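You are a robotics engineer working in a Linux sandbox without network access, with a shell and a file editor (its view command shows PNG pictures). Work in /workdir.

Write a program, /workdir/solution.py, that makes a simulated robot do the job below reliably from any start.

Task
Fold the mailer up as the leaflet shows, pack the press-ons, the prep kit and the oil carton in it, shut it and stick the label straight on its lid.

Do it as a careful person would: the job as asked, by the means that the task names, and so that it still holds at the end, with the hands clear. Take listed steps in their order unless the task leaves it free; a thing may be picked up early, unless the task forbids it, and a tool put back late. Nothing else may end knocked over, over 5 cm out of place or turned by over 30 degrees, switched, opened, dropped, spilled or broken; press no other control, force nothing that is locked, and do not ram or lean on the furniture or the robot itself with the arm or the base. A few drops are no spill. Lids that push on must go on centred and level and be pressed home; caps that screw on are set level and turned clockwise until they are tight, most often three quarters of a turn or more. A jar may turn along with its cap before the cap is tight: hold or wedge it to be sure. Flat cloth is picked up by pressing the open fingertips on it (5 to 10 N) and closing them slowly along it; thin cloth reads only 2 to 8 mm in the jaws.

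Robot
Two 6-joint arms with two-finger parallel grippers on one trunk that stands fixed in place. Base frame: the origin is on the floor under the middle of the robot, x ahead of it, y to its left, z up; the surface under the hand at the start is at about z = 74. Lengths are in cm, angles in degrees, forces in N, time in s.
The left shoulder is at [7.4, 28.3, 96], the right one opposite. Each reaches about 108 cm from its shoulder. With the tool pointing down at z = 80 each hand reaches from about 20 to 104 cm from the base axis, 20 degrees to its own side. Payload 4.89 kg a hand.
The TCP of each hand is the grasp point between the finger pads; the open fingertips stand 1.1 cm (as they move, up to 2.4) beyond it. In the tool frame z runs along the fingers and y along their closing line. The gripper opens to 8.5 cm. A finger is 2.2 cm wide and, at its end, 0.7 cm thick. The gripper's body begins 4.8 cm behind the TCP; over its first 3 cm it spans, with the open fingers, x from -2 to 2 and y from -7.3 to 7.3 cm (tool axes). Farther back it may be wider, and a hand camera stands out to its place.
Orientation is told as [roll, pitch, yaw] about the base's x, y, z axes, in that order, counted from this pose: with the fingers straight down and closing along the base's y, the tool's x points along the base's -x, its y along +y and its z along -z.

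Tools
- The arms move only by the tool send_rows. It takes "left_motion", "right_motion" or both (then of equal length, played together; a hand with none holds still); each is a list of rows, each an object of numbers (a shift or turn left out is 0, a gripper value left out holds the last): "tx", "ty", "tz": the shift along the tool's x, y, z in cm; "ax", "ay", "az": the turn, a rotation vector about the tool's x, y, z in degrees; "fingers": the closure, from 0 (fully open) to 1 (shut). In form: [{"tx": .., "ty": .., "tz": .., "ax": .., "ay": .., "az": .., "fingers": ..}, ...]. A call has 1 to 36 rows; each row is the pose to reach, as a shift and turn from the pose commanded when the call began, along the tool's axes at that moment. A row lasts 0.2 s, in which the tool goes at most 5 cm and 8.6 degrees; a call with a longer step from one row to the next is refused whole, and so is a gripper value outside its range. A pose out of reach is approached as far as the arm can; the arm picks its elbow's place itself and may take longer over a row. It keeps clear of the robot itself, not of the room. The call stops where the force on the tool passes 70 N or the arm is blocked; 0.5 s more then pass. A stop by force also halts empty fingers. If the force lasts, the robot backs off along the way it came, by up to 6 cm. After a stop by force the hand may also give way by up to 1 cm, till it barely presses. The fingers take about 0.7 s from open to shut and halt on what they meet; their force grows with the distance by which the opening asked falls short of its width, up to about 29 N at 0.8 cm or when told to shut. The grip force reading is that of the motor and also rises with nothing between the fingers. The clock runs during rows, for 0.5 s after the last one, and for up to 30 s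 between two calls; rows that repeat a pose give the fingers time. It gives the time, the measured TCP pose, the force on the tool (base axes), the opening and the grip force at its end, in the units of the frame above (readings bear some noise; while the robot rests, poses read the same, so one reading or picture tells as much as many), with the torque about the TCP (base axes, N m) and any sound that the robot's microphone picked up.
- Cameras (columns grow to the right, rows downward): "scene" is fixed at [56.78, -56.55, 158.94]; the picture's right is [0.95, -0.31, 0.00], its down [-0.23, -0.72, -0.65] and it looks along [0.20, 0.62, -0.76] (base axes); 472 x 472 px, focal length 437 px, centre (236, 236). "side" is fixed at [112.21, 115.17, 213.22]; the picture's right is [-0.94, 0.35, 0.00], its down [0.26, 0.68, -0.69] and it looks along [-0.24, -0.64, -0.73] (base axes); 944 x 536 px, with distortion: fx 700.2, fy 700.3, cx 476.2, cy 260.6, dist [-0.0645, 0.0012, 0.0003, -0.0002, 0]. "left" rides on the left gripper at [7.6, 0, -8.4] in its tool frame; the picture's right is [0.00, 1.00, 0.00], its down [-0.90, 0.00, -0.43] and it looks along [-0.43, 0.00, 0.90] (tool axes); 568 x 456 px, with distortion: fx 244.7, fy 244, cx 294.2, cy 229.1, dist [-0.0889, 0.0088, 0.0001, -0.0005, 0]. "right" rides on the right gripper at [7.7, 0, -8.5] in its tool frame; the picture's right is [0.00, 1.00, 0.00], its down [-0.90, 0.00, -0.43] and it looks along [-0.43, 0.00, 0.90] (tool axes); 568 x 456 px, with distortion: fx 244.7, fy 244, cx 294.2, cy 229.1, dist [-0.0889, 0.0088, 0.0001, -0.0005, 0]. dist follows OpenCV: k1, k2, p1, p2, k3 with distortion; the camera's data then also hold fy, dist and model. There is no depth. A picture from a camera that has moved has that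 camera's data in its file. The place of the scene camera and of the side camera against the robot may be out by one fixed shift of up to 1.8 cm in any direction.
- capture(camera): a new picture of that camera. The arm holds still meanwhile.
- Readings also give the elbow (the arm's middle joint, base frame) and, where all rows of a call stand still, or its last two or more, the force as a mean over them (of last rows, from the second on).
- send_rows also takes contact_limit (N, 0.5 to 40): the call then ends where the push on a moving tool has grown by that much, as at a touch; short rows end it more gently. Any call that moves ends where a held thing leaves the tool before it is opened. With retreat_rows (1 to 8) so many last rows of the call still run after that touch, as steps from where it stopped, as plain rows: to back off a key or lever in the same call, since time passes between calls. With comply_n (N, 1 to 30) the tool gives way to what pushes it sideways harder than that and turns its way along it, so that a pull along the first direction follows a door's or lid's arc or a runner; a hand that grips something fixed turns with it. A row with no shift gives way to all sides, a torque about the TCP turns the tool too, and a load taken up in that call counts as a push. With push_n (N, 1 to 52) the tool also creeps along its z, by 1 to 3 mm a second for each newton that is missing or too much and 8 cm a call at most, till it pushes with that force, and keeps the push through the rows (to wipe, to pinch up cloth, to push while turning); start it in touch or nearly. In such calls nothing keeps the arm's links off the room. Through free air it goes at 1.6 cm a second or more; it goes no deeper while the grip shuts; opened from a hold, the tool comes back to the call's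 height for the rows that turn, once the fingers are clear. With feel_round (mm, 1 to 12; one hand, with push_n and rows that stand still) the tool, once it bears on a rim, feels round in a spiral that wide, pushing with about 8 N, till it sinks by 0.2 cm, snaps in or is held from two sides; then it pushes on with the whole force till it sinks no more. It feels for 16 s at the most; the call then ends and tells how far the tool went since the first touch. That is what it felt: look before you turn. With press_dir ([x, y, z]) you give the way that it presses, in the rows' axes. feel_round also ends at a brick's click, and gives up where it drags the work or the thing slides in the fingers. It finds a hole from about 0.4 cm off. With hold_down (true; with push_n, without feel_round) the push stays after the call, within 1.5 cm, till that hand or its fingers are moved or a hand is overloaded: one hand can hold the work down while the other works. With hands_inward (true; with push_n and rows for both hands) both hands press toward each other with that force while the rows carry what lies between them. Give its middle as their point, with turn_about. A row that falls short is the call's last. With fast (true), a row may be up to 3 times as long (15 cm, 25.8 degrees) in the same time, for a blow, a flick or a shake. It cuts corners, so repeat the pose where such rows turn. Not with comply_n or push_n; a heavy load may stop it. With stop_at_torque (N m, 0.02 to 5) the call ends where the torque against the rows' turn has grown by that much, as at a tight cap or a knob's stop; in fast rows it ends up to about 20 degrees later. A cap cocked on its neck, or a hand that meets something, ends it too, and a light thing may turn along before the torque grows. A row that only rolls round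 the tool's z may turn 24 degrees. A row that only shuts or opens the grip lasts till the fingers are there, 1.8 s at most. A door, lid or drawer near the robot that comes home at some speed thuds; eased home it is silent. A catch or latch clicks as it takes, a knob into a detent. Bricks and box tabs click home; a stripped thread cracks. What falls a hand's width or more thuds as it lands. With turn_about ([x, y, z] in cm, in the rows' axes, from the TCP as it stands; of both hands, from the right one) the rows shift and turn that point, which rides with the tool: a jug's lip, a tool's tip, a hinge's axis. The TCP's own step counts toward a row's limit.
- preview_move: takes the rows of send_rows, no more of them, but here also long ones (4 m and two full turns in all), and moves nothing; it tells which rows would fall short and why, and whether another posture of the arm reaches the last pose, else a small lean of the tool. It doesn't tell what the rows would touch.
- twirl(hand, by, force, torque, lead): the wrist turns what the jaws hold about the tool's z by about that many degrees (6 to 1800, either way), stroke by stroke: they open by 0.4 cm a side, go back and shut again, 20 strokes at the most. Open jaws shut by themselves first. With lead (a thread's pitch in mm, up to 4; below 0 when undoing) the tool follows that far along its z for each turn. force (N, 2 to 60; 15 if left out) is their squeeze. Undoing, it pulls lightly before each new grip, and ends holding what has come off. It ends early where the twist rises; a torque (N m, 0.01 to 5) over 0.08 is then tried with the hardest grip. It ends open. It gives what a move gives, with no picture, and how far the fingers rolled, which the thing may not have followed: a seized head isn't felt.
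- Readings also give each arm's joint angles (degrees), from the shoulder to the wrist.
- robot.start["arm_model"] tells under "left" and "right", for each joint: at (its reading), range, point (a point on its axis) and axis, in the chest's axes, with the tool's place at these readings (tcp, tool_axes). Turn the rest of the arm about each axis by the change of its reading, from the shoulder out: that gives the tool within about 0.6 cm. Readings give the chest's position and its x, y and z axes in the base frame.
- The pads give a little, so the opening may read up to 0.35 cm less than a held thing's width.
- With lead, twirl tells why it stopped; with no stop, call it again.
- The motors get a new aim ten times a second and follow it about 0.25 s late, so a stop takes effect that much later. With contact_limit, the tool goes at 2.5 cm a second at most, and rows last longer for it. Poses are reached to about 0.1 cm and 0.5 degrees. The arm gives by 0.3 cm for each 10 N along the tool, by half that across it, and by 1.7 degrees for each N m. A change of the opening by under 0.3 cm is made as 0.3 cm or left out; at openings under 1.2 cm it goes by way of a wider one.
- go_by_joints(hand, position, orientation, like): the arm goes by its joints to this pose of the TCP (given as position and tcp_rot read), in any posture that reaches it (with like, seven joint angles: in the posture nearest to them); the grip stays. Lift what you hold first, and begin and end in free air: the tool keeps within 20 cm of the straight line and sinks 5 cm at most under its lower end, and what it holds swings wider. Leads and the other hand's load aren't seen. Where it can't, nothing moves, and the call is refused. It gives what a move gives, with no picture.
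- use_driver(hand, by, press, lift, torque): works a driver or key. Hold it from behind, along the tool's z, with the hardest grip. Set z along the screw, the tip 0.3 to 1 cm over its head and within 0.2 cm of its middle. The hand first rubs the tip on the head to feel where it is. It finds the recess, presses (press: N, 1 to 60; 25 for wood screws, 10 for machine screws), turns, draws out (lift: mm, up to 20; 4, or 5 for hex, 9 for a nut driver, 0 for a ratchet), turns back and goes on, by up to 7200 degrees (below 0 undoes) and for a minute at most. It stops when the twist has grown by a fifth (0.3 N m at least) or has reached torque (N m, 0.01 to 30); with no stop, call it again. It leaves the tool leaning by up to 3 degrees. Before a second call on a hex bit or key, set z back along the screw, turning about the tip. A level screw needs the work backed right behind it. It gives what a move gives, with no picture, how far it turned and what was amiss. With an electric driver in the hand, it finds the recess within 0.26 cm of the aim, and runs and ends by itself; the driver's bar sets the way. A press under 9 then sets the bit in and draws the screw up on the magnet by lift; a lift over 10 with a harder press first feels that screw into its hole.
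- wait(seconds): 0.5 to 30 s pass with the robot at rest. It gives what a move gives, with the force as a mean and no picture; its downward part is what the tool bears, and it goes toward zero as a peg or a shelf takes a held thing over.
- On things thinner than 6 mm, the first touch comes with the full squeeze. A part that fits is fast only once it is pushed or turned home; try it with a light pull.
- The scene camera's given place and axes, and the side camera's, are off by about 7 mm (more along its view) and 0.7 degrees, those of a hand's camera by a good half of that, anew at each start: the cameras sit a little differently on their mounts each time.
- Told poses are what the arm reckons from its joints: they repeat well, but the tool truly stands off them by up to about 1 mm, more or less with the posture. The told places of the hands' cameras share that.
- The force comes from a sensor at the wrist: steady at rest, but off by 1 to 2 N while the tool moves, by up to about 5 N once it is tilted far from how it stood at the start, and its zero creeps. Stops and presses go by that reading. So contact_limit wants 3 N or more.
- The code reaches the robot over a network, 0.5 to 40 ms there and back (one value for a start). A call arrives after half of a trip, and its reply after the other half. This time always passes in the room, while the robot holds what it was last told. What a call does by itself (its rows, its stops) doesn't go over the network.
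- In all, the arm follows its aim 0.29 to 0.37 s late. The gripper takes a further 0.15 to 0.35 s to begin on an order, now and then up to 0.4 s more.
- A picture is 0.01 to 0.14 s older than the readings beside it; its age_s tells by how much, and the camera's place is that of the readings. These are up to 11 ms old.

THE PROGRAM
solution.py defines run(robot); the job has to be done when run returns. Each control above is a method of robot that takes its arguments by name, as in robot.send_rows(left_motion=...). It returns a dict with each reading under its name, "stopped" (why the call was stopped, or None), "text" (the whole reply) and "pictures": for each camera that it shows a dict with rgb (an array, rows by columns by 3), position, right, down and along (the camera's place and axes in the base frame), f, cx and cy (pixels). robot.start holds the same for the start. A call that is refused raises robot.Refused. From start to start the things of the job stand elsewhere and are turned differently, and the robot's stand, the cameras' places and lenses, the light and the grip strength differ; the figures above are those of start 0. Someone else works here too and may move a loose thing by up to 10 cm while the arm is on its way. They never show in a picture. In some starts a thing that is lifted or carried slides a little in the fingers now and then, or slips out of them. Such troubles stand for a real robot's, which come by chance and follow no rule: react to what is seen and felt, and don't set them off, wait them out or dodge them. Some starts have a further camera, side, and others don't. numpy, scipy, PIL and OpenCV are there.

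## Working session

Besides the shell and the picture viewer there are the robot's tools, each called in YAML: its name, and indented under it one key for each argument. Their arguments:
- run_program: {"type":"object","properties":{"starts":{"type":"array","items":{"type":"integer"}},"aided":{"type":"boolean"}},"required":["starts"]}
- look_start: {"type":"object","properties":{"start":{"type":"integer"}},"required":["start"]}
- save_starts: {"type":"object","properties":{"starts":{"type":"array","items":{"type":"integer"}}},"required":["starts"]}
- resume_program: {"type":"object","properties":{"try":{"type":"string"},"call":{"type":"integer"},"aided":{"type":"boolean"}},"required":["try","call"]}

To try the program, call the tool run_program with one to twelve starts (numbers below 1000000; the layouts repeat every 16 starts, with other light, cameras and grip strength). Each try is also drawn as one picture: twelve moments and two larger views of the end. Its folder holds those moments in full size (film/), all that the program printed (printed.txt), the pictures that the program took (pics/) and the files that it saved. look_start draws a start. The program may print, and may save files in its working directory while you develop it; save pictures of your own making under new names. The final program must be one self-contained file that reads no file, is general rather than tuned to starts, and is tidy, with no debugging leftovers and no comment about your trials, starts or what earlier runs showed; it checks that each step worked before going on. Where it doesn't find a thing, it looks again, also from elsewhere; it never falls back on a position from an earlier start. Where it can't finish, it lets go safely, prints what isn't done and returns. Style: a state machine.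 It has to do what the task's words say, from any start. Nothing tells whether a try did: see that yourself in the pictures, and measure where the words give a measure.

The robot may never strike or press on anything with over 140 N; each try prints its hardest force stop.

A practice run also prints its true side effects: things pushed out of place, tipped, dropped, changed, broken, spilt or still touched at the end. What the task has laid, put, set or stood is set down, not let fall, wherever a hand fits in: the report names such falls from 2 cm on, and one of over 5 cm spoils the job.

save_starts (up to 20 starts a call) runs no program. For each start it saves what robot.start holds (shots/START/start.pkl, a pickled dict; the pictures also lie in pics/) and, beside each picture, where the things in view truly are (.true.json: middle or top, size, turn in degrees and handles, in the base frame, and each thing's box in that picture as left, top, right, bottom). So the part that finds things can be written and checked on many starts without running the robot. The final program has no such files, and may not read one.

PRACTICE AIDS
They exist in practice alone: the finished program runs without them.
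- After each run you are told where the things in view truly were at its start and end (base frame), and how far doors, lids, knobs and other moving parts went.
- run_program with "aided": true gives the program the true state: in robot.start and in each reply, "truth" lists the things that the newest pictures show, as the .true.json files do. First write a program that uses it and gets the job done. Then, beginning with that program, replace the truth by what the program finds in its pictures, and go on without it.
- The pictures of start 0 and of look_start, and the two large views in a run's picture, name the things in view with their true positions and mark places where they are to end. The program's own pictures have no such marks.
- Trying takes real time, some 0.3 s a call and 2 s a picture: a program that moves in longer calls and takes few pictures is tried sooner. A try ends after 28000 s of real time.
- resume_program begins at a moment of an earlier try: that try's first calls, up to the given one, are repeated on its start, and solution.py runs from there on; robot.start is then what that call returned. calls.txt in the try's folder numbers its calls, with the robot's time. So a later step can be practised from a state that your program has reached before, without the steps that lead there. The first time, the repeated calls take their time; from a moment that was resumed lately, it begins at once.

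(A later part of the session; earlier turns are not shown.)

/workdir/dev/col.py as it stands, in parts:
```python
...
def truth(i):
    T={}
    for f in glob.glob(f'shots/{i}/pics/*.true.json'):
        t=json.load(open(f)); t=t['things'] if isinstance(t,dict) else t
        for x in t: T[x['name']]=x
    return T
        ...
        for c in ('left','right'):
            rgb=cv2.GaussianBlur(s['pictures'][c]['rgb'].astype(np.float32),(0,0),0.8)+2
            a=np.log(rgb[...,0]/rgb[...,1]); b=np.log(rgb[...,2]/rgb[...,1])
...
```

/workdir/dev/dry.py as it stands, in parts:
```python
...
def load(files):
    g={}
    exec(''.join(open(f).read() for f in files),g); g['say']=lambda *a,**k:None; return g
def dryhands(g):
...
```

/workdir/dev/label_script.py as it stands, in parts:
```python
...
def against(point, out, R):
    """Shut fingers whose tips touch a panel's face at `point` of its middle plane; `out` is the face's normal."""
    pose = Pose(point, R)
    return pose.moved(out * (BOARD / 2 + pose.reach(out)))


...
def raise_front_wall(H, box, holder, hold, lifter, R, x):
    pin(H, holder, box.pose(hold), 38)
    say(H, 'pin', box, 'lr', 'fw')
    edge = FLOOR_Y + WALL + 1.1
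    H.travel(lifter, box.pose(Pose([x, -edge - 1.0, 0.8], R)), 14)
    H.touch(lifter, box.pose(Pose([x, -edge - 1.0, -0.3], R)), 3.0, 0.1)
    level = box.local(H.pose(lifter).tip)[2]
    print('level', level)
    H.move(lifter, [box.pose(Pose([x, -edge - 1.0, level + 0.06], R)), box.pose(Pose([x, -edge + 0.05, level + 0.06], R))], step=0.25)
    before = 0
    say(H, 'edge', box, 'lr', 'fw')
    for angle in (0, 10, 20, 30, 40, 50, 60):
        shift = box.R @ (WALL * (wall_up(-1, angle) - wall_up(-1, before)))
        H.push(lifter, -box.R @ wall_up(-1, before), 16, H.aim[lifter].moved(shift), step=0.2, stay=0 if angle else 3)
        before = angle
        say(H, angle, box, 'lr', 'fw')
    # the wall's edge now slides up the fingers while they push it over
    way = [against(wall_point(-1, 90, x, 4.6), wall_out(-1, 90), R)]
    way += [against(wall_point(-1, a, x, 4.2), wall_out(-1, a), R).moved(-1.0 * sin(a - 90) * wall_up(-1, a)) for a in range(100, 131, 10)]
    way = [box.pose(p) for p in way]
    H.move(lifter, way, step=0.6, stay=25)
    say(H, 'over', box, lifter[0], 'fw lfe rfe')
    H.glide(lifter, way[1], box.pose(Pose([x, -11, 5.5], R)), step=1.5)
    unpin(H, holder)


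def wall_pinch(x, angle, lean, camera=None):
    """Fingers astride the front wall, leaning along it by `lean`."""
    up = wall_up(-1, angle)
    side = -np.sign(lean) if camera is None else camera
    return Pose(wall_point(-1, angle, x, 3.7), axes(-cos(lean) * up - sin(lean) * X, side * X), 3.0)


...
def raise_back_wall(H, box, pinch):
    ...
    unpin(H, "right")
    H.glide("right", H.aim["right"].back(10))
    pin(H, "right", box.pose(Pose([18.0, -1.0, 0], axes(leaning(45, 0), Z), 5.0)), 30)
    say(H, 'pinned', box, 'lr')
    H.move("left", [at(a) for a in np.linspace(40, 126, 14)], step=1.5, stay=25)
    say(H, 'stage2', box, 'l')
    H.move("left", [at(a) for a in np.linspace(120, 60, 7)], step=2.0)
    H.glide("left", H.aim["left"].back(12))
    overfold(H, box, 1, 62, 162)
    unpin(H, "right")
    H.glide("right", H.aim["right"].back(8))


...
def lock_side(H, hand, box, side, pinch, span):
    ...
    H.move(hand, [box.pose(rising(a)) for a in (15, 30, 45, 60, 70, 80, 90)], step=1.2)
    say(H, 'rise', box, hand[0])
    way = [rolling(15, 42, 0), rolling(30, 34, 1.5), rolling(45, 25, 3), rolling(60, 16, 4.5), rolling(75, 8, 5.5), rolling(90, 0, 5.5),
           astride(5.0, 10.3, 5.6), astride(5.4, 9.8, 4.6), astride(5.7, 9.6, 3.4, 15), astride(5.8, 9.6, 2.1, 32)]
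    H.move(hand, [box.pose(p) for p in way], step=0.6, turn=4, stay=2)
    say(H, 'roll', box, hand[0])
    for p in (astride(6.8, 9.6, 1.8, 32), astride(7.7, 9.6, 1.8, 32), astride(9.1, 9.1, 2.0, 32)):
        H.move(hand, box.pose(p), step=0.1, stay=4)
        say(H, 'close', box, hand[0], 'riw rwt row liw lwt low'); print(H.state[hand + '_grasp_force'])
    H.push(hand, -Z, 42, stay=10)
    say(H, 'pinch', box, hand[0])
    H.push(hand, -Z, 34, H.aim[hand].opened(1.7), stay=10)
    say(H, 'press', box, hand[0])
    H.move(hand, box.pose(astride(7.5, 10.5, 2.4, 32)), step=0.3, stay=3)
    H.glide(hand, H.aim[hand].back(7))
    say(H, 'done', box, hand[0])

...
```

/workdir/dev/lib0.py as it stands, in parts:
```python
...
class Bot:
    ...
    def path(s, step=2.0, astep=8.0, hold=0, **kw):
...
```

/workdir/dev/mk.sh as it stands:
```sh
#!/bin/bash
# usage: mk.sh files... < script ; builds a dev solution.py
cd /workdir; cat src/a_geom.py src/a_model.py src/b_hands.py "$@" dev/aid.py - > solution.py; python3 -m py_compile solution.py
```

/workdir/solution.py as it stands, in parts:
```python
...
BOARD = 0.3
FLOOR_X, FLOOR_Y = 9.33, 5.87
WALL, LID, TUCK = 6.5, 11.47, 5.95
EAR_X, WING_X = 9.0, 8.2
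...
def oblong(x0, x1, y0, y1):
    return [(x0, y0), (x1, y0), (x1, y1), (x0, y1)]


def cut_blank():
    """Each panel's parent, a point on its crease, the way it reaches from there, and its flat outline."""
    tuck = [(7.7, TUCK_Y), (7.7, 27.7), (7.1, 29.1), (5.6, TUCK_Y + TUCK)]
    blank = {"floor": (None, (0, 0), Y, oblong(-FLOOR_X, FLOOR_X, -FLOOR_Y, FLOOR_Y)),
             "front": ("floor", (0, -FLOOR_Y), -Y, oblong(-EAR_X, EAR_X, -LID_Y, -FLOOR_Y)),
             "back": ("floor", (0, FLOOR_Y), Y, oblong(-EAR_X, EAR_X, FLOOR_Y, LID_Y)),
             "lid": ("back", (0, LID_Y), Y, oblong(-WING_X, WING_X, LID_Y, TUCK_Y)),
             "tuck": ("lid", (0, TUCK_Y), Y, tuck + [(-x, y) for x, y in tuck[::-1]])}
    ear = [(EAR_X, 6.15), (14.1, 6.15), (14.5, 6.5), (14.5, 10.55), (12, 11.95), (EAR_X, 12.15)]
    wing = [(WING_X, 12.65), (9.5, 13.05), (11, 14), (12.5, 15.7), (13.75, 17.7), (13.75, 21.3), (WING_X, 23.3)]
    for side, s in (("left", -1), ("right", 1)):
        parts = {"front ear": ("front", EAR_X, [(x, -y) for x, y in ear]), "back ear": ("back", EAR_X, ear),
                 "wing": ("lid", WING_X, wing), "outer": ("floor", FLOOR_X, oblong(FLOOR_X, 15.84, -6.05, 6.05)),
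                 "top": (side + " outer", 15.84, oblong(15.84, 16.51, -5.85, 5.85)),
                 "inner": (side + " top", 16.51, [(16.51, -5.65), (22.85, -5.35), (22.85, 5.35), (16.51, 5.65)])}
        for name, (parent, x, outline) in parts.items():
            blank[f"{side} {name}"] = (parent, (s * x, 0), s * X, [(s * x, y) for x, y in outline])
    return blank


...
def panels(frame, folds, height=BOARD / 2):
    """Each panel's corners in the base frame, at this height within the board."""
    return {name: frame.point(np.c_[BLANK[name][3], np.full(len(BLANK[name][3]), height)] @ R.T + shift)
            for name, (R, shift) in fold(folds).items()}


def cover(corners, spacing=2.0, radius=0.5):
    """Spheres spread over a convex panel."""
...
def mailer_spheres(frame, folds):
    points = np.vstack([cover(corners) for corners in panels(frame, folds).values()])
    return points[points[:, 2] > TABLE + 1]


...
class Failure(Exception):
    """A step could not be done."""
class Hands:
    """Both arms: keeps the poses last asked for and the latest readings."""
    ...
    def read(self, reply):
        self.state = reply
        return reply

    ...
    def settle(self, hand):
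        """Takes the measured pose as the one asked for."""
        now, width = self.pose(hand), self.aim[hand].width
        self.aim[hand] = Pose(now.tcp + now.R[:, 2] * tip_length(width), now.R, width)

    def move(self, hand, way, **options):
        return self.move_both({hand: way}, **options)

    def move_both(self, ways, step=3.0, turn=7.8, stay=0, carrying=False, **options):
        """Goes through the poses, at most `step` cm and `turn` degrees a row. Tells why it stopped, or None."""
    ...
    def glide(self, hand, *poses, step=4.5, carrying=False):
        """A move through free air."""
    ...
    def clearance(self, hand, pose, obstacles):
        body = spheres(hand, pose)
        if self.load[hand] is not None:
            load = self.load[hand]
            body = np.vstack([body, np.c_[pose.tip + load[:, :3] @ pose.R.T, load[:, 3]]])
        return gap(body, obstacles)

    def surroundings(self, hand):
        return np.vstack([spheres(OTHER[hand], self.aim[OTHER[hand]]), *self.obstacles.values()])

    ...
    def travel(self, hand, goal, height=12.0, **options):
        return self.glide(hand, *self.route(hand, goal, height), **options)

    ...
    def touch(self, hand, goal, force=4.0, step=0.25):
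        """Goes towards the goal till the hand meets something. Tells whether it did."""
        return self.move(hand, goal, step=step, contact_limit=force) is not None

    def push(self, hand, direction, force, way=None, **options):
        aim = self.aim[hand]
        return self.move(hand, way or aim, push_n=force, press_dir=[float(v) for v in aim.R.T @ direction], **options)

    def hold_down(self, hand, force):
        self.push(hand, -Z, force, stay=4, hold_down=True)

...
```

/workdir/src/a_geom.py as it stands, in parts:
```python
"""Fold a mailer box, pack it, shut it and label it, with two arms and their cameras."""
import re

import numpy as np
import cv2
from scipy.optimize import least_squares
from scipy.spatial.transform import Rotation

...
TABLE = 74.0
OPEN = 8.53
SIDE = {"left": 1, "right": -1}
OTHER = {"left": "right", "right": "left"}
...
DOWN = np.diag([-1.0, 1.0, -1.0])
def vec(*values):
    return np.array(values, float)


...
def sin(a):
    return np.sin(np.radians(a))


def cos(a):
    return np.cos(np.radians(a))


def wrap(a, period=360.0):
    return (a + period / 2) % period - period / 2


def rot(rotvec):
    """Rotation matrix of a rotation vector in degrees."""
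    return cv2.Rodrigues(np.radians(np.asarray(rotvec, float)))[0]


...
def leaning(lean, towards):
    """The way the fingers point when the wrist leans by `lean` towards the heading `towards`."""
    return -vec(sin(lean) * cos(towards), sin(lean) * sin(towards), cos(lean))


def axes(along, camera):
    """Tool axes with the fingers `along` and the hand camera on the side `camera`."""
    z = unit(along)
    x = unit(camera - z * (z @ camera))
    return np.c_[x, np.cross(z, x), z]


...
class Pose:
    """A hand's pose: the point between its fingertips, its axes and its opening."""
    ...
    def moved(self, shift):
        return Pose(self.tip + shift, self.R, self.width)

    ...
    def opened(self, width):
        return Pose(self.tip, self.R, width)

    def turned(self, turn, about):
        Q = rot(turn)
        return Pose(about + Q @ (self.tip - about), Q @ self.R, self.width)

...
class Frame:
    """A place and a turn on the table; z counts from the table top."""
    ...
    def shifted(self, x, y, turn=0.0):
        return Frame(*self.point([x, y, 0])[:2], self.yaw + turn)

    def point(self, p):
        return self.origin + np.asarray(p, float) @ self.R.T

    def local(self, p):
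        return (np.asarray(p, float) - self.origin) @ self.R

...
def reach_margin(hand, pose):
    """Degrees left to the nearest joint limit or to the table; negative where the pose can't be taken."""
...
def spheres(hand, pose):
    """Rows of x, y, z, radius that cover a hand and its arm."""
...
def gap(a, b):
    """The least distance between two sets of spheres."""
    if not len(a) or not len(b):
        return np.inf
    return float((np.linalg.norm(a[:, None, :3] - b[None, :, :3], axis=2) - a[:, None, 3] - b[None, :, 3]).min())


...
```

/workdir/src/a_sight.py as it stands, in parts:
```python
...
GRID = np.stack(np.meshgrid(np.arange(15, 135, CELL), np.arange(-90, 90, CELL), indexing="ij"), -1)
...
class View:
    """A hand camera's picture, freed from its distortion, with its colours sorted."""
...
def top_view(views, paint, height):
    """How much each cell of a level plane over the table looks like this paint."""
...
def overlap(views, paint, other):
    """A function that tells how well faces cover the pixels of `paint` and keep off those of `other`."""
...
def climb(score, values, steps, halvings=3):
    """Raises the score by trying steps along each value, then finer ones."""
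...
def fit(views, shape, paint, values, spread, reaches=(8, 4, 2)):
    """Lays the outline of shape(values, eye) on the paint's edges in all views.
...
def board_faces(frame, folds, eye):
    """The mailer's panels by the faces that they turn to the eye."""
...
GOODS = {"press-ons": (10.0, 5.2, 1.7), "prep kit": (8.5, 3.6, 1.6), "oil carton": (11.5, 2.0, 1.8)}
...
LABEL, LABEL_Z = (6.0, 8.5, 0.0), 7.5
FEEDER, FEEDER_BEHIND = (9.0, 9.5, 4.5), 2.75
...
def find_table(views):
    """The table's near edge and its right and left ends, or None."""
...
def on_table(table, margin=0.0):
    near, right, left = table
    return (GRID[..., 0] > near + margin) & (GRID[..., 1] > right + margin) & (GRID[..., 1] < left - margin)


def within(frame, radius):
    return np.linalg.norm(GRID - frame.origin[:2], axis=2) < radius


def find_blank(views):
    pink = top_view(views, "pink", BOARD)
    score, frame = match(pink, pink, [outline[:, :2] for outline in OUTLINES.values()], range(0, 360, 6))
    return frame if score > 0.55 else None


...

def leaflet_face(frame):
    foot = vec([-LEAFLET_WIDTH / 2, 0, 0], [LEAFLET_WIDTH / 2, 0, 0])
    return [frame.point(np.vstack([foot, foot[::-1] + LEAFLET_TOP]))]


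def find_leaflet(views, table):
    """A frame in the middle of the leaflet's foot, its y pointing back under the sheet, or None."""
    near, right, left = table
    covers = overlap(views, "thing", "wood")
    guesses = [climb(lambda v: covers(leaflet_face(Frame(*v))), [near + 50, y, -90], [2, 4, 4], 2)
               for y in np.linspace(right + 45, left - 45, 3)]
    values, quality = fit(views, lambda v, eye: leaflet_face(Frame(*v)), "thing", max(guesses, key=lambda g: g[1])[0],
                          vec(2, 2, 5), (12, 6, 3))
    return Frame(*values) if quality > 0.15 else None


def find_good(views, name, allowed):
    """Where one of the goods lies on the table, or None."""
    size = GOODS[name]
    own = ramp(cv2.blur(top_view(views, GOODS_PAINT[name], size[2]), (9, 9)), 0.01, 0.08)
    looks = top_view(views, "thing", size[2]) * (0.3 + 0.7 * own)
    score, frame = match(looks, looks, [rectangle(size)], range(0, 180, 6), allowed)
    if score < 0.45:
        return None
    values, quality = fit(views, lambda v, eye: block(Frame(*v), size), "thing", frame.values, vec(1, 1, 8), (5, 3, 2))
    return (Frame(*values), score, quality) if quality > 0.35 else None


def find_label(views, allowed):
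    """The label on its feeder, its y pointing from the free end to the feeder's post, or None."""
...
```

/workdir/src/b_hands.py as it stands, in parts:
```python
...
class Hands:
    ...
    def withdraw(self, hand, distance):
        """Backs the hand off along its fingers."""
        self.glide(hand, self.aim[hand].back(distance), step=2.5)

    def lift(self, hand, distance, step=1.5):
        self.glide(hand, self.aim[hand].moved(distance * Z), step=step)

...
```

```bash
cd /workdir && cat > src/c_fold.py <<'E'


# ---------------------------------------------------------------- folding
# `side` is -1 for the mailer's left, where the left hand works, and 1 for its right;
# `end` is -1 for its front and 1 for its back.

PIVOT = vec(0, 5, 0)
DRAG_SPOTS = [(0, -9), (0, 9), (0, 18), (0, 26.5), (12.5, 0), (-12.5, 0), (19.5, 0), (-19.5, 0)]


def wall_up(end, angle):
    """The way up along a wall that is folded by this angle."""
    return vec(0, end * cos(angle), sin(angle))


def wall_out(end, angle):
    return vec(0, end * sin(angle), -cos(angle))


def wall_point(end, angle, x, up):
    return vec(x, end * FLOOR_Y, BOARD / 2) + up * wall_up(end, angle)


def from_side(side, lean):
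    """Tool axes for a hand that leans out to this side, its camera to the front."""
    return axes(leaning(lean, 90 - 90 * side), -Y)


def against(point, out, R):
    """Shut fingers whose tips touch a panel's face at `point` of its middle plane; `out` is the face's normal."""
    pose = Pose(point, R)
    return pose.moved(out * (BOARD / 2 + pose.reach(out)))


def on_card(pose):
    return pose.moved(Z * (TABLE + BOARD + pose.reach(Z) - pose.tip[2]))


def come_down(H, hand, rest, force=4.0):
    """Lowers the fingertips on what should bear them at the pose `rest`."""
    H.travel(hand, rest.moved(1.0 * Z), 14)
    if not H.touch(hand, rest.moved(-1.0 * Z), force):
        raise Failure(f"the {hand} hand met nothing to press on")


def pin(H, hand, pose, force):
    come_down(H, hand, on_card(pose))
    H.hold_down(hand, force)


def blank_spheres(box):
    return np.vstack([cover(corners, 4.0) for corners in panels(box, {}).values()])


def plan_turn(box, goal, obstacles):
    """The frames by which the flat blank gets to the goal with the least brushing against other things."""
    start, end = (vec(*frame.point(PIVOT)[:2], frame.yaw) for frame in (box, goal))
    short, ways = wrap(goal.yaw - box.yaw), []
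    for turn in (short, short - 360 * np.sign(short)):
        change = vec(*(end - start)[:2], turn)
        for stages in ([(1, 1, 1)], [(1, 1, 0), (0, 0, 1)], [(0, 1, 0), (1, 0, 0), (0, 0, 1)],
                       [(1, 0, 0), (0, 1, 0), (0, 0, 1)], [(0, 1, 0), (1, 0, 1)]):
            way = [start]
            for part in change * stages:
                n = int(np.ceil(max(np.linalg.norm(part[:2]) / 2.0, abs(part[2]) / 6.0)))
                way += [way[-1] + part * i / n for i in range(1, n + 1)]
            way = [Frame(*values).shifted(*-PIVOT[:2]) for values in way]
            brushing = sum(max(0.0, 1.5 - gap(blank_spheres(frame), obstacles)) for frame in way)
            ways.append((brushing + 0.3 * len(way), way))
    return min(ways, key=lambda option: option[0])[1]


def drag(H, way, near_edge):
    """Presses both hands on the flat blank and draws it along as much of the way as they can follow."""
    tracks = {}
    for hand, s in SIDE.items():
        R, around = axes(leaning(30, 115 * s), Z), np.vstack([H.obstacles["feeder"], H.obstacles["leaflet"]])
        for spot in DRAG_SPOTS:
            tracks[hand, spot] = []
            for frame in way:
                pose = on_card(Pose(frame.point([*spot, 0]), R))
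                if pose.tip[0] < near_edge + 3 or reach_margin(hand, pose) < 6 or H.clearance(hand, pose, around) < 2:
                    break
                tracks[hand, spot].append(pose)
    options = []
    for a, b in itertools.permutations(DRAG_SPOTS, 2):
        apart = [left.tip[1] - right.tip[1] for left, right in zip(tracks["left", a], tracks["right", b])]
        count = next((i for i, distance in enumerate(apart) if distance < 15), len(apart))
        if count > 1 and np.hypot(*np.subtract(a, b)) > 20:
            options.append((count, min(apart[:count]), {"left": a, "right": b}))
    if not options:
        raise Failure("the hands can't both reach the blank")
    count, _, spots = max(options, key=lambda option: option[:2])
    for hand in SIDE:
        come_down(H, hand, tracks[hand, spots[hand]][0])
    ways = {hand: tracks[hand, spots[hand]][:count] for hand in SIDE}
    ways = {hand: [pose.moved(H.aim[hand].tip - way[0].tip) for pose in way] for hand, way in ways.items()}
    down = [float(v) for v in H.aim["left"].R.T @ -Z]
    H.move_both({hand: way[0] for hand, way in ways.items()}, stay=3, push_n=12, press_dir=down)
    ways = {hand: [pose.moved(H.aim[hand].tip - way[0].tip) for pose in way] for hand, way in ways.items()}
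    H.move_both(ways, step=1.0, push_n=12, press_dir=down)
    say(H, f'dragged {count}/{len(way)} {spots}', None, 'lr')  #D
    H.move_both({hand: H.aim[hand].moved(3 * Z) for hand in SIDE}, step=1.5)
    return way[count - 1]


def lift_edge(H, box, R, x):
    """Bends the flat front wall up by the friction of fingertips that press on its cut edge."""
    edge = FLOOR_Y + WALL + 1.1
    H.travel("right", box.pose(Pose([x, -edge - 1.0, 0.8], R)), 14)
    if not H.touch("right", box.pose(Pose([x, -edge - 1.0, -0.5], R)), 3.0, 0.1):
        raise Failure("there is no table in front of the blank")
    level = box.local(H.pose("right").tip)[2] + 0.06
    H.move("right", [box.pose(Pose([x, y, level], R)) for y in (-edge - 1.0, -edge + 0.05)], step=0.25)
    H.push("right", box.R @ Y, 16, stay=3)
    say(H, 'edge', box, 'r', 'fw')  #D
    for angle in range(0, 60, 10):
        shift = box.R @ (WALL * (wall_up(-1, angle + 10) - wall_up(-1, angle)))
        H.push("right", -box.R @ wall_up(-1, angle), 16, H.aim["right"].moved(shift), step=0.2)
    say(H, 'edge up', box, 'r', 'fw')  #D


def raise_front_wall(H, box, angle):
    """Folds the front wall well past upright, so that it springs back to stand; it now stands at `angle`."""
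    R, x = axes(-Z, -Y), 3.5
    pin(H, "left", box.pose(Pose([2, 3, 0], axes(leaning(45, 150), Z))), 38)
    if angle < 18:
        lift_edge(H, box, R, x)
    else:
        rim = wall_point(-1, angle, x, WALL)
        H.travel("right", box.pose(Pose([x, rim[1] - 2.5, max(0.5, rim[2] - 2.0)], R)), 14)
        H.move("right", box.pose(Pose([x, rim[1] / 2 - 3.5, H.aim["right"].tip[2] / 2 - TABLE / 2 + 2.0], R)), step=0.6)
    way = [against(wall_point(-1, a, x, (4.6 if a == 90 else 4.2) - sin(a - 90)), wall_out(-1, a), R)
           for a in range(90, 131, 10)]
    H.move("right", [box.pose(pose) for pose in way], step=0.6, stay=25)
    say(H, 'over', box, 'r', 'fw lfe rfe')  #D
    H.glide("right", box.pose(way[1]), box.pose(Pose([x, -11, 5.5], R)), step=1.5)
    H.lift("left", 3)


def wall_pinch(x, angle, lean, camera):
    """Fingers astride the front wall, leaning along it by `lean`, the camera to the side `camera`."""
    up = wall_up(-1, angle)
    return Pose(wall_point(-1, angle, x, 3.7), axes(-cos(lean) * up - sin(lean) * X, camera * X), 3.0)


def take_card(H, hand, pose):
    """Comes astride a panel and pinches it."""
    H.travel(hand, pose.back(5.5), 14)
    if H.touch(hand, pose, 8.0, 0.5):
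        raise Failure(f"the {hand} hand ran into something instead of coming astride the card")
    if not 0.12 < H.grip(hand, 0) < 0.6:
        raise Failure(f"the {hand} hand has no card between its fingers")


def leave_card(H, hand):
    H.grip(hand, 2.5)
    H.withdraw(hand, 6)


def slide(H, hand, box, goal, pinch):
    """Slides the mailer over the table by its pinched front wall."""
    held, turn = pinch.opened(0), wrap(goal.yaw - box.yaw)
    shares = np.linspace(0, 1, 2 + int(abs(turn) / 10))
    way = [Frame(*(box.origin + u * (goal.origin - box.origin))[:2], box.yaw + u * turn) for u in shares]
    H.move(hand, [frame.pose(held.moved(0.5 * Z)) for frame in way] + [goal.pose(held)], step=1.5, turn=5)


def rolled(pinch, side, angle, span):
    """The pinch that lifts this side of the mailer by rolling it about its other end, `span` from the middle."""
    return pinch.opened(0).turned(-side * angle * Y, vec(-side * span, 0, 0))


def pin_right_side(H, box):
    pin(H, "right", box.pose(Pose([18.0, -1.0, 0], axes(leaning(45, 0), Z), 5.0)), 30)


def raise_back_wall(H, box, front):
    """Gets a finger under the tuck and swings the lid up, which folds the back wall."""
    R, pinch = from_side(-1, 55), wall_pinch(2.5, front, 20, -1)

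    def behind_tuck(angles):
        return [box.pose(Pose(wall_point(1, a, -7.7, 19.6) + 1.25 * wall_out(1, a), R).back(-2.1)) for a in angles]

    take_card(H, "right", box.pose(pinch))
    H.move("right", box.pose(rolled(pinch, -1, 11, 23)), step=1.0)
    H.travel("left", box.pose(Pose([-10.6, 25.4, 1.4], R)), 14)
    H.move("left", box.pose(Pose([-5.6, 25.4, 1.4], R)), step=1.5)
    H.move("right", box.pose(rolled(pinch, -1, 1, 23)), step=1.0)
    leave_card(H, "right")
    pin(H, "right", box.pose(Pose([-2, 0, 0], from_side(1, 35))), 25)
    say(H, 'pinned', box, 'lr')  #D
    H.move("left", behind_tuck(np.linspace(14, 78, 10)), step=1.2, stay=10)
    H.move("left", behind_tuck(np.linspace(70, 35, 5)), step=2.0)
    H.lift("right", 3)
    H.withdraw("right", 10)
    pin_right_side(H, box)
    H.move("left", behind_tuck(np.linspace(40, 126, 14)), step=1.5, stay=25)
    say(H, 'stage2', box, 'l')  #D
    H.move("left", behind_tuck(np.linspace(120, 60, 7)), step=2.0)
    H.withdraw("left", 12)


def overfold_back_wall(H, box, start):
    """Presses the leaning back wall far over while the right hand pins the blank, so that it stays upright."""
    def behind(angle):
        up, out = wall_up(1, angle), wall_out(1, angle)
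        along = X - np.interp(angle, [70, 150], [0.55, 0.1]) * up - np.interp(angle, [70, 150], [0.32, 0.8]) * out
        return box.pose(against(wall_point(1, angle, -6.0, 4.6), out, axes(along, out)))

    aside = box.R @ (-11 * X)
    H.travel("left", behind(start).moved(aside), 14)
    H.move("left", behind(start), step=2.0)
    H.move("left", [behind(a) for a in np.linspace(start, 162, 12)], step=0.6, turn=6, stay=25)
    say(H, 'overfold', box, 'l')  #D
    H.move("left", [behind(a) for a in np.linspace(162, 76, 9)], step=1.5)
    H.glide("left", H.aim["left"].moved(aside))
    H.lift("right", 3)
    H.withdraw("right", 8)


def steady_front_wall(H, hand, box, angle):
    """Pinches the front wall on the hand's own side and holds it upright. Gives that pinch."""
    s = SIDE[hand]
    take_card(H, hand, box.pose(wall_pinch(-4.5 * s, angle, 35 * s, -s)))
    pinch = wall_pinch(-4.5 * s, 90, 35 * s, -s).opened(0)
    H.move(hand, box.pose(pinch), step=0.6, turn=4)
    return pinch


def fold_flap(H, hand, box, end, wall, x, up):
    """Swings an ear or a wing far in with one fingertip, so that it springs back to a right angle."""
    side = -SIDE[hand]
    R, hinge = from_side(side, 55), wall_point(end, wall, side * x, up)

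    def behind(angle):
        along = side * cos(angle) * X - sin(angle) * wall_out(end, wall)
        out = side * sin(angle) * X + cos(angle) * wall_out(end, wall)
        return box.pose(against(hinge + 3.8 * along, out, R))

    start = behind(0).moved(2.6 * end * box.R[:, 1])
    H.travel(hand, start.back(6), 12)
    H.move(hand, start, step=2.0)
    H.move(hand, [behind(a) for a in np.linspace(0, 158, 16)], step=0.8, stay=25)
    say(H, 'flap', box, hand[0])  #D
    H.move(hand, [behind(a) for a in np.linspace(140, 65, 6)], step=1.5)
    H.withdraw(hand, 8)


def beside_panel(side):
    """Fingertips on the table next to the flat side panel's end."""
    return Pose([side * 25.0, -0.5, 1.0], from_side(side, 50))


def astride_side(side, inner, outer, z, lean=0):
    """Fingers astride a side wall, at these distances from the mailer's middle."""
    return Pose([side * (inner + outer) / 2, -0.5 + lean / 14, z], axes(leaning(lean, -90), -Y), outer - inner)


def roll_side(H, hand, box, pinch, span):
    """Raises a side panel from below and rolls it over the ears, while the other hand holds the front wall."""
    holder, side = OTHER[hand], -SIDE[hand]
    out = side * X

    def rising(angle):
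        along, under = cos(angle) * out + sin(angle) * Z, sin(angle) * out - cos(angle) * Z
        return against(vec(side * FLOOR_X, -0.5, BOARD / 2) + 11.8 * along, under, from_side(side, 50))

    def rolling(angle, lean, width):
        along, face = cos(angle) * Z - sin(angle) * out, sin(angle) * Z + cos(angle) * out
        crease = vec(side * np.interp(angle, [0, 60], [9.33, 8.8]), -0.5, 6.75)
        finger = against(crease + np.interp(angle, [0, 90], [5.0, 4.2]) * along, face, from_side(side, lean))
        return Pose(finger.tip + (width / 2) * (cos(lean) * out - sin(lean) * Z), finger.R, width)

    H.move(holder, box.pose(rolled(pinch, side, np.degrees(4.0 / (23 + span)), span)), step=1.0)
    H.travel(hand, box.pose(beside_panel(side)), 12)
    H.move(hand, box.pose(beside_panel(side).moved(-4 * out)), step=1.5)
    H.move(holder, box.pose(pinch), step=1.0)
    H.move(hand, [box.pose(rising(a)) for a in (15, 30, 45, 60, 70, 80, 90)], step=1.2)
    say(H, 'rise', box, hand[0])  #D
    way = [rolling(*p) for p in ((15, 42, 0), (30, 34, 1.5), (45, 25, 3), (60, 16, 4.5), (75, 8, 5.5), (90, 0, 5.5))]
    way += [astride_side(side, *p) for p in ((5.0, 10.3, 5.6), (5.4, 9.8, 4.6), (5.7, 9.6, 3.4, 15), (5.8, 9.6, 2.1, 32))]
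    H.move(hand, [box.pose(pose) for pose in way], step=0.6, turn=4, stay=2)
    say(H, 'roll', box, hand[0])  #D


def lock_side(H, hand, box):
    """Squeezes the rolled side wall together and presses it down till its tabs click into the floor."""
    side, clicks = -SIDE[hand], H.clicks
    for attempt in range(3):
        for inner, outer, z in ((6.8, 9.6, 1.8), (7.7, 9.6, 1.8), (9.1, 9.1, 2.0 + 0.4 * attempt)):
            H.move(hand, box.pose(astride_side(side, inner, outer, z, 32)), step=0.1, stay=4)
        say(H, 'closed', box, hand[0], 'riw rwt row liw lwt low')  #D
        if H.width(hand) < 1.2:
            H.push(hand, -Z, 42, stay=10)
            H.push(hand, -Z, 34, H.aim[hand].opened(1.7), stay=10)
            say(H, 'press', box, hand[0], 'riw rwt row liw lwt low')  #D
        H.move(hand, box.pose(astride_side(side, 7.5, 10.5, 2.4, 32)), step=0.3, stay=3)
        if H.clicks >= clicks + 2:
            break
    H.withdraw(hand, 7)
    return H.clicks >= clicks + 2
E
cat > src/d_pack.py <<'E'


# ---------------------------------------------------------------- packing

# in the mailer's frame: the middle of the underside, the heading of the camera's end, the roll about the long axis
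STOWED = {"press-ons": (vec(-3.0, 0, BOARD), -90, 10), "prep kit": (vec(3.7, 0, BOARD), -90, -8),
          "oil carton": (vec(0.5, -2.0, 2.0), 180, 0)}
GRASP_LEAN = {"press-ons": 15, "prep kit": 15, "oil carton": 0}


def good_spheres(name, place):
    length, width, height = GOODS[name]
    points = [(x, y, height - 0.8) for x in np.linspace(0.8 - length / 2, length / 2 - 0.8, 7)
              for y in np.linspace(0.8 - width / 2, width / 2 - 0.8, 3)]
    return np.c_[place.point(points), np.full(len(points), 1.0)]


def grasp(name):
    """Open fingers astride one of the goods, in its own frame, the wrist leaning along it."""
    lean = GRASP_LEAN[name]
    return Pose([0, 0, 0.35 + 1.1 * sin(lean)], axes(leaning(lean, 0), X), GOODS[name][1] + 2.2)


def grasp_room(H, name, place):
    """How much room the left hand has, in its joints and round it, to take a thing at this place."""
    pose = place.pose(grasp(name))
    around = H.surroundings("left", without=(name,))
    return min(reach_margin("left", pose) / 8, reach_margin("left", over_good(place)) / 8,
               gap(spheres("left", pose), around), gap(spheres("left", over_good(place)), around), 3.0)


def handier(H, name, place):
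    """The thing's frame or its half turn, whichever the hand takes better."""
    return max(place, place.shifted(0, 0, 180), key=lambda frame: grasp_room(H, name, frame) - 0.2 * frame.R[0, 0])


def over_good(place):
    """The hand's camera straight over a thing."""
    return place.pose(Pose([-6.0, 0, 13], axes(-Z, X), OPEN))


def pick(H, name, place):
    pose, width = place.pose(grasp(name)), GOODS[name][1]
    H.glide("left", pose.moved(2.2 * Z), step=3.0)
    if H.touch("left", pose, 6.0, 0.5):
        raise Failure(f"the fingers came down on something beside the {name}")
    if abs(H.grip("left", width - 1.0) - width + 0.1) > 0.45:
        raise Failure(f"the fingers missed the {name}")
    held = good_spheres(name, place)
    H.load["left"] = np.c_[(held[:, :3] - pose.tip) @ pose.R, held[:, 3]]
    del H.obstacles[name]
    H.lift("left", 3)


def set_down(H, name, pose, above):
    """Lowers the held thing from this height till it rests, and lets go. Fails if it catches on the way."""
    H.travel("left", pose.moved(above * Z), 3)
    caught = H.touch("left", pose.moved(1.0 * Z), 4.0, 0.5)
    if not caught:
        H.touch("left", pose.moved(-0.6 * Z), 3.5, 0.15)
    say(H, f'down {H.aim["left"].tip[2] - pose.tip[2]:.2f}', None, 'l', 'none')  #D
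    if H.aim["left"].tip[2] > pose.tip[2] + 1.6:
        H.lift("left", 3)
        raise Failure(f"the {name} caught on something on the way down")
    H.load["left"] = None
    H.grip("left", GOODS[name][1] + 0.7)
    H.lift("left", above, 2.0)


def stowed_pose(name, width):
    """The hand's pose in the mailer's frame when the thing that it holds comes to rest inside."""
    at, towards, roll = STOWED[name]
    turn, held = rot(towards * Z), grasp(name)
    held = Pose(at + turn @ held.tip, turn @ held.R, width).turned(roll * Y, at)
    return held.moved(GOODS[name][1] / 2 * sin(abs(roll)) * Z)
E
cat > src/e_shut.py <<'E'


# ---------------------------------------------------------------- shutting

def lid_point(lid, x, along):
    return wall_point(1, 90, x, WALL) + along * wall_up(1, 90 + lid)


def tuck_point(lid, tuck, x, along):
    return lid_point(lid, x, LID) + along * wall_up(1, 90 + lid + tuck)


def tuck_pinch(hand, lid, tuck):
    """Fingers astride the tuck of the open lid, leaning towards the hand's own side."""
    s, up = SIDE[hand], wall_up(1, 90 + lid + tuck)
    return Pose(tuck_point(lid, tuck, -s * 1.0, 3.0), axes(-cos(35) * up + s * sin(35) * X, s * X), 3.0)


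def steady_lid(H, hand, box, lid, tuck):
    """Pinches the tuck and holds the lid upright."""
    take_card(H, hand, box.pose(tuck_pinch(hand, lid, tuck)))
    H.move(hand, box.pose(tuck_pinch(hand, 0, tuck).opened(0)), step=0.6, turn=4)


def hold_box(H, box):
    """Keeps the right hand pressing on top of the right side wall."""
    rest = box.pose(Pose([8.9, -1.0, 7.5], from_side(1, 66)))
    H.travel("right", rest.moved(box.R @ vec(3, 0, 1.2)))
    H.move("right", rest.moved(1.0 * Z))
    if not H.touch("right", rest.moved(-0.8 * Z), 5):
        raise Failure("the right hand missed the side wall")
    H.hold_down("right", 20)


def bend_tuck(H, box, lid, tuck):
    def bent(angles):
        return [box.pose(tuck_pinch("left", 0, a).opened(0)) for a in angles]

    steady_lid(H, "left", box, lid, tuck)
    H.move("left", bent(np.linspace(tuck, 82, 15)), step=1.5, turn=6, stay=10)
    H.move("left", bent(np.linspace(76, 46, 6)), step=1.5, turn=6)
    leave_card(H, "left")


def tuck_in(H, box, lid, tuck):
    """Clamps lid and tuck between the open fingers, leads the tuck in behind the front wall and presses the lid home."""
    x = -1.0

    def clamping(lid, tuck, off=0.0):
        upper = lid_point(lid, x, LID - 3.3) + BOARD / 2 * wall_out(1, 90 + lid)
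        lower = tuck_point(lid, tuck, x, 3.3) + (BOARD / 2 + off) * wall_out(1, 90 + lid + tuck)
        lean, width = max(lid + tuck / 2 - 90, -10), np.linalg.norm(upper - lower)
        return box.pose(Pose(lower + width / 2 * vec(0, cos(lean), sin(lean)), axes(leaning(lean, -90), -X), width))

    def pressing(lid):
        lean, width = np.interp(lid, [68, 90], [33, 10]), np.interp(lid, [68, 76], [4.4, 6.5])
        upper = lid_point(lid, x, LID - np.interp(lid, [68, 90], [3.3, 2.0])) + BOARD / 2 * wall_out(1, 90 + lid)
        return box.pose(Pose(upper - width / 2 * vec(0, cos(lean), sin(lean)), axes(leaning(lean, -90), -X), width))

    stages = [(0, 70), (12, 82), (26, 92), (36, 108), (46, 119), (56, 119), (62, 116), (68, 110)]
    stages = [(lid, tuck)] + [stage for stage in stages if stage[0] > lid - 8 and stage[1] > tuck]
    H.travel("left", clamping(lid, tuck, 2.5), 28)
    way = [clamping(*angles) for a, b in zip(stages, stages[1:]) for angles in np.linspace(a, b, 5)[1:]]
    H.move("left", way, step=0.6, turn=5)
    say(H, 'clamped', box, 'l', 'lid tf llw rlw')  #D
    H.move("left", [pressing(a) for a in (70, 73, 76, 80, 84, 87)], step=0.4, turn=4)
    H.push("left", -Z, 10, stay=25)
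    say(H, 'pressed', box, 'l', 'lid tf llw rlw')  #D
    H.lift("left", 5, 0.7)


# ---------------------------------------------------------------- labelling

LID_TOP = 6.72
LABEL_PLACE = vec(2.5, 0, LID_TOP)
LABEL_HOLD = axes(leaning(55, -90), X)
LABEL_FREE, LABEL_SLOPE = 6.85, 40.0


def feeder_spheres(label):
    body = [(x, y + FEEDER_BEHIND, z, 2.3) for x in (-2.8, 0, 2.8) for y in (-3, 0, 3) for z in (0.3, 2.6)]
    body = vec(*body, *((x, y, LABEL_Z - 0.8, 1.4) for x in (-2, 0, 2) for y in (-3, -1, 1, 3, 5)))
    return np.c_[label.point(body[:, :3]), body[:, 3]]


def over_label(label):
    return label.pose(Pose([0, -6, 15], axes(leaning(35, -90), X), OPEN))


def peel_label(H, label):
    """Pinches the label's free end and lifts it off the feeder."""
    def at(y, z, width):
        return label.pose(Pose([0, y, z], LABEL_HOLD, width))

    H.glide("right", at(-7.5, LABEL_Z + 2, 3.0), at(-7, LABEL_Z, 3.0), step=2.5)
    if H.touch("right", at(-2.6, LABEL_Z, 3.0), 5.0, 0.5):
        raise Failure("the fingers ran into the feeder")
    H.move("right", [at(-2.6, LABEL_Z + 0.2, 2.0), at(-2.6, LABEL_Z + 0.5, 1.0), at(-2.6, LABEL_Z + 0.8, 0)], stay=5)
    say(H, 'pinched', label, 'r', 'none')  #D
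    H.move("right", at(-2.6, LABEL_Z + 7.5, 0), step=0.6)
    H.load["right"] = vec(*([x, 0, z, 1.5] for x in (-2, 2) for z in (1.5, 3.5, 5.5)))


def held_label(hand, values):
    """The part of the label that stands out of the fingers: shifted across and along, skewed, and sloping."""
    across, along, skew, slope = values
    outline = vec(*((x, 0, z) for x, z in oblong(-LABEL[0] / 2, LABEL[0] / 2, 0.3 - along, LABEL_FREE)))
    outline = (outline @ rot(skew * Y).T + [across, 0, along]) @ rot((35 - slope) * X).T
    return [hand.tip + outline @ hand.R.T]


def laying(box, slope, held=(0, 0, 0), lift=0.0):
    """The hand's pose with the label's far edge at its place on the lid and the label rising from there."""
    across, along, skew = held
    grip = LABEL_PLACE + vec(0, LABEL[1] / 2 + 0.15, lift) + LABEL_FREE * vec(0, -cos(slope), sin(slope))
    R = LABEL_HOLD @ rot(-skew * Y)
    return box.pose(Pose(grip - R @ vec(across, 0, along), R))


def dabbing(box, y):
    R = axes(leaning(40, 180), Z)
    return box.pose(Pose(LABEL_PLACE + vec(0.84, y, 0.73), R))


def stick_label(H, box, held):
    """Lays the label down from its far edge on, holds it there, lets go of it and presses it on all along."""
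    H.move("right", [laying(box, LABEL_SLOPE, held, 1.4)] + [laying(box, a, held) for a in (40, 30, 18, 8)], step=0.3)
    H.load["right"] = None
    come_down(H, "left", dabbing(box, 2.8))
    H.hold_down("left", 8)
    hold = H.aim["right"]
    up = hold.R[:, 1] * np.sign(hold.R[2, 1])
    H.move("right", [Pose(hold.tip + width / 2 * up, hold.R, width) for width in (0.7, 1.4, 2.0)], stay=4)
    H.move("right", H.aim["right"].moved(-5 * box.R[:, 1]), step=0.25)
    H.withdraw("right", 8)
    for y in (1.3, -0.2, -1.7, -3.4, 3.6):
        H.move("left", [H.aim["left"].moved(2 * Z), dabbing(box, y).moved(1.7 * Z), dabbing(box, y).moved(0.6 * Z)], step=1.0)
        H.touch("left", dabbing(box, y).moved(-0.8 * Z))
        H.push("left", -Z, 8, stay=3)
    H.lift("left", 3)
    H.withdraw("left", 8)
E
cat > src/f_job.py <<'E'


# ---------------------------------------------------------------- the job

ATTEMPTS = 4
EARS = {hand: [f"{hand} front ear", f"{hand} back ear"] for hand in SIDE}
SIDE_WALL = {hand: [f"{hand} outer", f"{hand} top", f"{hand} inner"] for hand in SIDE}


def apart(a, b):
    return float(np.linalg.norm(a.origin - b.origin))


def askew(a, b, period=360.0):
    return abs(wrap(a.yaw - b.yaw, period))


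class Job:
    """What is known of the work, and one method for each state; each gives the name of the next state."""

    def __init__(self, robot):
        self.hands = Hands(robot)
        self.mounts = {hand: np.zeros(6) for hand in SIDE}
        self.table = self.label = self.box = self.bench = None
        self.folds, self.goods, self.packed, self.locked, self.carried = {}, {}, [], [], None

    # -- looking

    def view(self, hand):
        return View(hand, self.hands.robot.capture(camera=hand)["pictures"][hand], self.mounts)

    def overview(self, x, y=26.0, lean=0.0):
        """Pictures of the table by both hands from high up."""
        for hand, s in SIDE.items():
            self.hands.travel(hand, Pose([x, s * y, TABLE + 40], axes(leaning(lean, 180), -X), OPEN), 30)
        return [self.view(hand) for hand in SIDE]

    def overviews(self, shift=0.0):
        near = self.table[0]
        return self.overview(near + 14, 26 + shift) + self.overview(min(near + 36, 86) - shift / 2, 22 + shift, 8)

    def free_table(self):
        """The cells of the table that aren't under the leaflet."""
        under = self.leaflet.local(np.dstack([GRID, GRID[..., :1]]))
        return on_table(self.table, 1) & ~((under[..., 1] > -1) & (np.abs(under[..., 0]) < 23 + under[..., 1]))

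    def note_box(self, box, **folds):
        self.box = box
        self.folds.update(folds)
        self.hands.obstacles["mailer"] = mailer_spheres(box, self.folds)

    def note_good(self, name, place):
        self.goods[name] = place
        self.hands.obstacles[name] = good_spheres(name, place)

    def note_label(self, label):
        self.label = label
        self.hands.obstacles["feeder"] = feeder_spheres(label)

    def look(self, *creases, hands=SIDE):
        """Finds the mailer anew, and the angles of these creases."""
        for hand in hands:
            side = -SIDE[hand]
            bench = Frame(min(self.box.origin[0], 76), self.box.origin[1], -90)
            self.hands.travel(hand, bench.pose(Pose([side * 16, 4, 27], from_side(side, 40), 3.0)), 14)
        views = [self.view(hand) for hand in hands]
        found = find_mailer(views, self.box, self.folds, creases)
        if found is None:
            views += self.overviews() if len(hands) == 2 else []
            found = search_mailer(views, self.folds, creases)
        if found is None:
            raise Failure("the mailer isn't to be seen as it should be")
        self.note_box(found[0], **found[1])
        seen(self, views, creases)  #D
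        return views

    def search(self, name):
        """Looks for one of the goods all over the table."""
        for shift in (0, 12):
            place = find_good(self.overviews(shift), name, self.free_table() & ~within(self.label, 9))
            if place:
                return self.note_good(name, place)
        raise Failure(f"the {name} can't be found")

    # -- making room

    def choose_bench(self):
        """The place to work at: within reach of both hands, with room for the right one beside the feeder."""
        H, x = self.hands, np.clip(self.table[0] + 17, 60, 65)
        for y in np.arange(0, 20):
            bench = Frame(x, y, -90)
            flat = Frame(self.table[0] + 17, y, -90)
            circle = vec([*flat.point(PIVOT), 26.5])
            if min(H.clearance("right", bench.pose(beside_panel(1)), H.obstacles["feeder"]) - 1.5,
                   gap(circle, H.obstacles["feeder"])) > 0:
                break
        return bench

    def flat_place(self):
        return Frame(self.table[0] + 17, self.bench.origin[1], -90)

    def turning_way(self):
        obstacles = self.hands.obstacles
        return plan_turn(self.box, self.flat_place(), np.vstack([obstacles["feeder"], obstacles["leaflet"]]))

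    def work_space(self):
        """Spheres over all that the mailer and the left hand will sweep near the table."""
        frames = self.turning_way()[::2] + [self.flat_place(), self.bench]
        reach = [(x, y, 0) for x in (-29, -24, -18) for y in range(-12, 32, 3)] + [(x, -0.5, 0) for x in (-32, -35, -38)]
        return np.vstack([*map(blank_spheres, frames), np.c_[self.bench.point(reach), np.full(len(reach), 1.5)]])

    def parking_place(self, name, space):
        """The nearest place for one of the goods that is out of the work's way and apart from the others."""
        (near, _, left), now = self.table, self.goods[name]
        places = [Frame(x, y, now.yaw) for x in np.arange(near + 9, near + 48, 2) for y in np.arange(left - 8, 15, -2)]
        for place in sorted(places, key=lambda place: apart(place, now)):
            balls = good_spheres(name, place)
            if (all(gap(balls, self.hands.obstacles[other]) > 4.5 for other in self.goods if other != name)
                    and gap(balls, space) > 3 and grasp_room(self.hands, name, place) > 1.5):
                return place
        raise Failure(f"there is no room to put the {name} aside")

    def fetch(self, name):
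        """Looks at one of the goods from straight above and picks it up."""
        H = self.hands
        for _ in range(4):
            expected = handier(H, name, self.goods[name])
            H.travel("left", over_good(expected), 13)
            place = find_good([self.view("left")], name, within(expected, 14))
            if place is None:
                self.search(name)
                continue
            place = place if askew(place, expected) < 90 else place.shifted(0, 0, 180)
            self.note_good(name, place)
            if apart(place, expected) < 2.5 and askew(place, expected) < 20:
                seen_good(self, name)  #D
                self.carried = name
                return pick(H, name, place)
        raise Failure(f"the {name} can't be found")

    def put_aside(self, name, place):
        set_down(self.hands, name, place.pose(grasp(name)).opened(self.hands.aim["left"].width), 3)
        self.carried = None
        self.note_good(name, place)

    def bring(self, goal, distance=3.0):
        """Slides the mailer to the goal by its front wall, if it stands far from there."""
        if apart(self.box, goal) > distance or askew(self.box, goal) > 7:
            pinch = wall_pinch(2.5, self.folds["front"], 20, -1)
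            take_card(self.hands, "right", self.box.pose(pinch))
            slide(self.hands, "right", self.box, goal, pinch)
            self.note_box(goal)
            leave_card(self.hands, "right")
            self.look("front", "back")

    def let_go(self):
        """Frees both hands after a step has failed."""
        H = self.hands
        for hand in SIDE:
            H.settle(hand)
            if H.load[hand] is not None and hand == "left" and H.width(hand) > GOODS[self.carried][1] - 0.6:
                self.put_aside(self.carried, self.goods[self.carried])
            elif H.load[hand] is None or hand == "left":
                H.load[hand] = None
                if H.aim[hand].tip[2] < TABLE + 26:
                    H.move(hand, H.aim[hand].moved(0.4 * Z).opened(max(H.width(hand) + 1.0, 2.5)), stay=3)
                    H.withdraw(hand, 7)

    # -- the states

    def survey(self):
        H = self.hands
        first = self.overview(54, 30)
        self.table = find_table(first)
        if self.table is None:
            raise Failure("the table can't be found")
        views = first + self.overviews()
        box = find_blank(views)
        if box is None:
            raise Failure("the flat mailer can't be found")
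        middle = box.point(PIVOT)
        close = []
        for hand, s in SIDE.items():
            for lean, camera in ((20, s * Y), (0, -s * Y)):
                H.travel(hand, Pose(middle + vec(-3, 9 * s, 32), axes(leaning(lean, 90 * s), camera), OPEN), 32)
                close.append(self.view(hand))
            H.travel(hand, Pose([middle[0] - 8, middle[1] + 38 * s, TABLE + 32], DOWN, OPEN), 32)
        box = calibrate(views + close, box, self.mounts)
        if box is None:
            raise Failure("the pictures of the flat mailer don't agree")
        self.note_box(box)
        self.leaflet = find_leaflet(views, self.table)
        if self.leaflet is None:
            raise Failure("the leaflet can't be found")
        H.obstacles["leaflet"] = cover(leaflet_face(self.leaflet.shifted(0, 1))[0], 2.5, 1.3)
        label = find_label(views, self.free_table())
        if label is None:
            raise Failure("the label can't be found")
        self.note_label(label)
        for name in GOODS:
            place = find_good(views, name, self.free_table() & ~within(label, 9))
            self.note_good(name, place) if place else self.search(name)
        self.bench = self.choose_bench()
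        seen_all(self, views + close)  #D
        return "make room"

    def make_room(self):
        """Moves the goods out of the way of the folding."""
        H, space = self.hands, self.work_space()
        in_the_way = [name for name, place in self.goods.items() if gap(good_spheres(name, place), space) < 1]
        if not in_the_way:
            self.look()
            return "turn blank"
        name = max(in_the_way, key=lambda name: grasp_room(H, name, handier(H, name, self.goods[name])))
        self.fetch(name)
        self.put_aside(name, self.parking_place(name, space))
        return "make room"

    def turn_blank(self):
        """Turns the flat blank till its front wall faces the robot."""
        for _ in range(6):
            if apart(self.box, self.flat_place()) < 1.5 and askew(self.box, self.flat_place()) < 4:
                return "front wall"
            self.note_box(drag(self.hands, self.turning_way(), self.table[0]))
            self.look()
        raise Failure("the blank doesn't follow the fingers")

    def front_wall(self):
        if self.folds.get("front", 0) < 66:
            raise_front_wall(self.hands, self.box, self.folds.get("front", 0))
            self.note_box(self.box, front=76)
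            self.look("front")
        if self.folds["front"] < 66:
            raise Failure("the front wall doesn't stand")
        return "back wall"

    def back_wall(self):
        H, back = self.hands, self.folds.get("back", 0)
        if back < 35:
            self.bring(Frame(min(self.flat_place().origin[0], self.bench.origin[0]), self.bench.origin[1], -90))
            raise_back_wall(H, self.box, self.folds["front"])
            back = 67
        else:
            pin_right_side(H, self.box)
        self.note_box(self.box, back=back)
        overfold_back_wall(H, self.box, back - 6)
        self.note_box(self.box, back=86)
        self.look("front", "back", "lid")
        if self.folds["back"] < 72:
            raise Failure("the back wall doesn't stand")
        return "ears"

    def ears(self):
        H = self.hands
        self.bring(self.bench)
        for hand in SIDE:
            if any(self.folds.get(ear, 0) < 70 for ear in EARS[hand]):
                steady_front_wall(H, OTHER[hand], self.box, self.folds["front"])
                for ear, end, wall in zip(EARS[hand], (-1, 1), (90, self.folds["back"] - 3)):
                    if self.folds.get(ear, 0) < 70:
                        fold_flap(H, hand, self.box, end, wall, EAR_X, 2.0)
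                        self.note_box(self.box, **{ear: 88})
                leave_card(H, OTHER[hand])
                self.look("front", "back")
        return "sides"

    def sides(self):
        H = self.hands
        for hand in SIDE:
            if hand not in self.locked:
                self.bring(self.bench)
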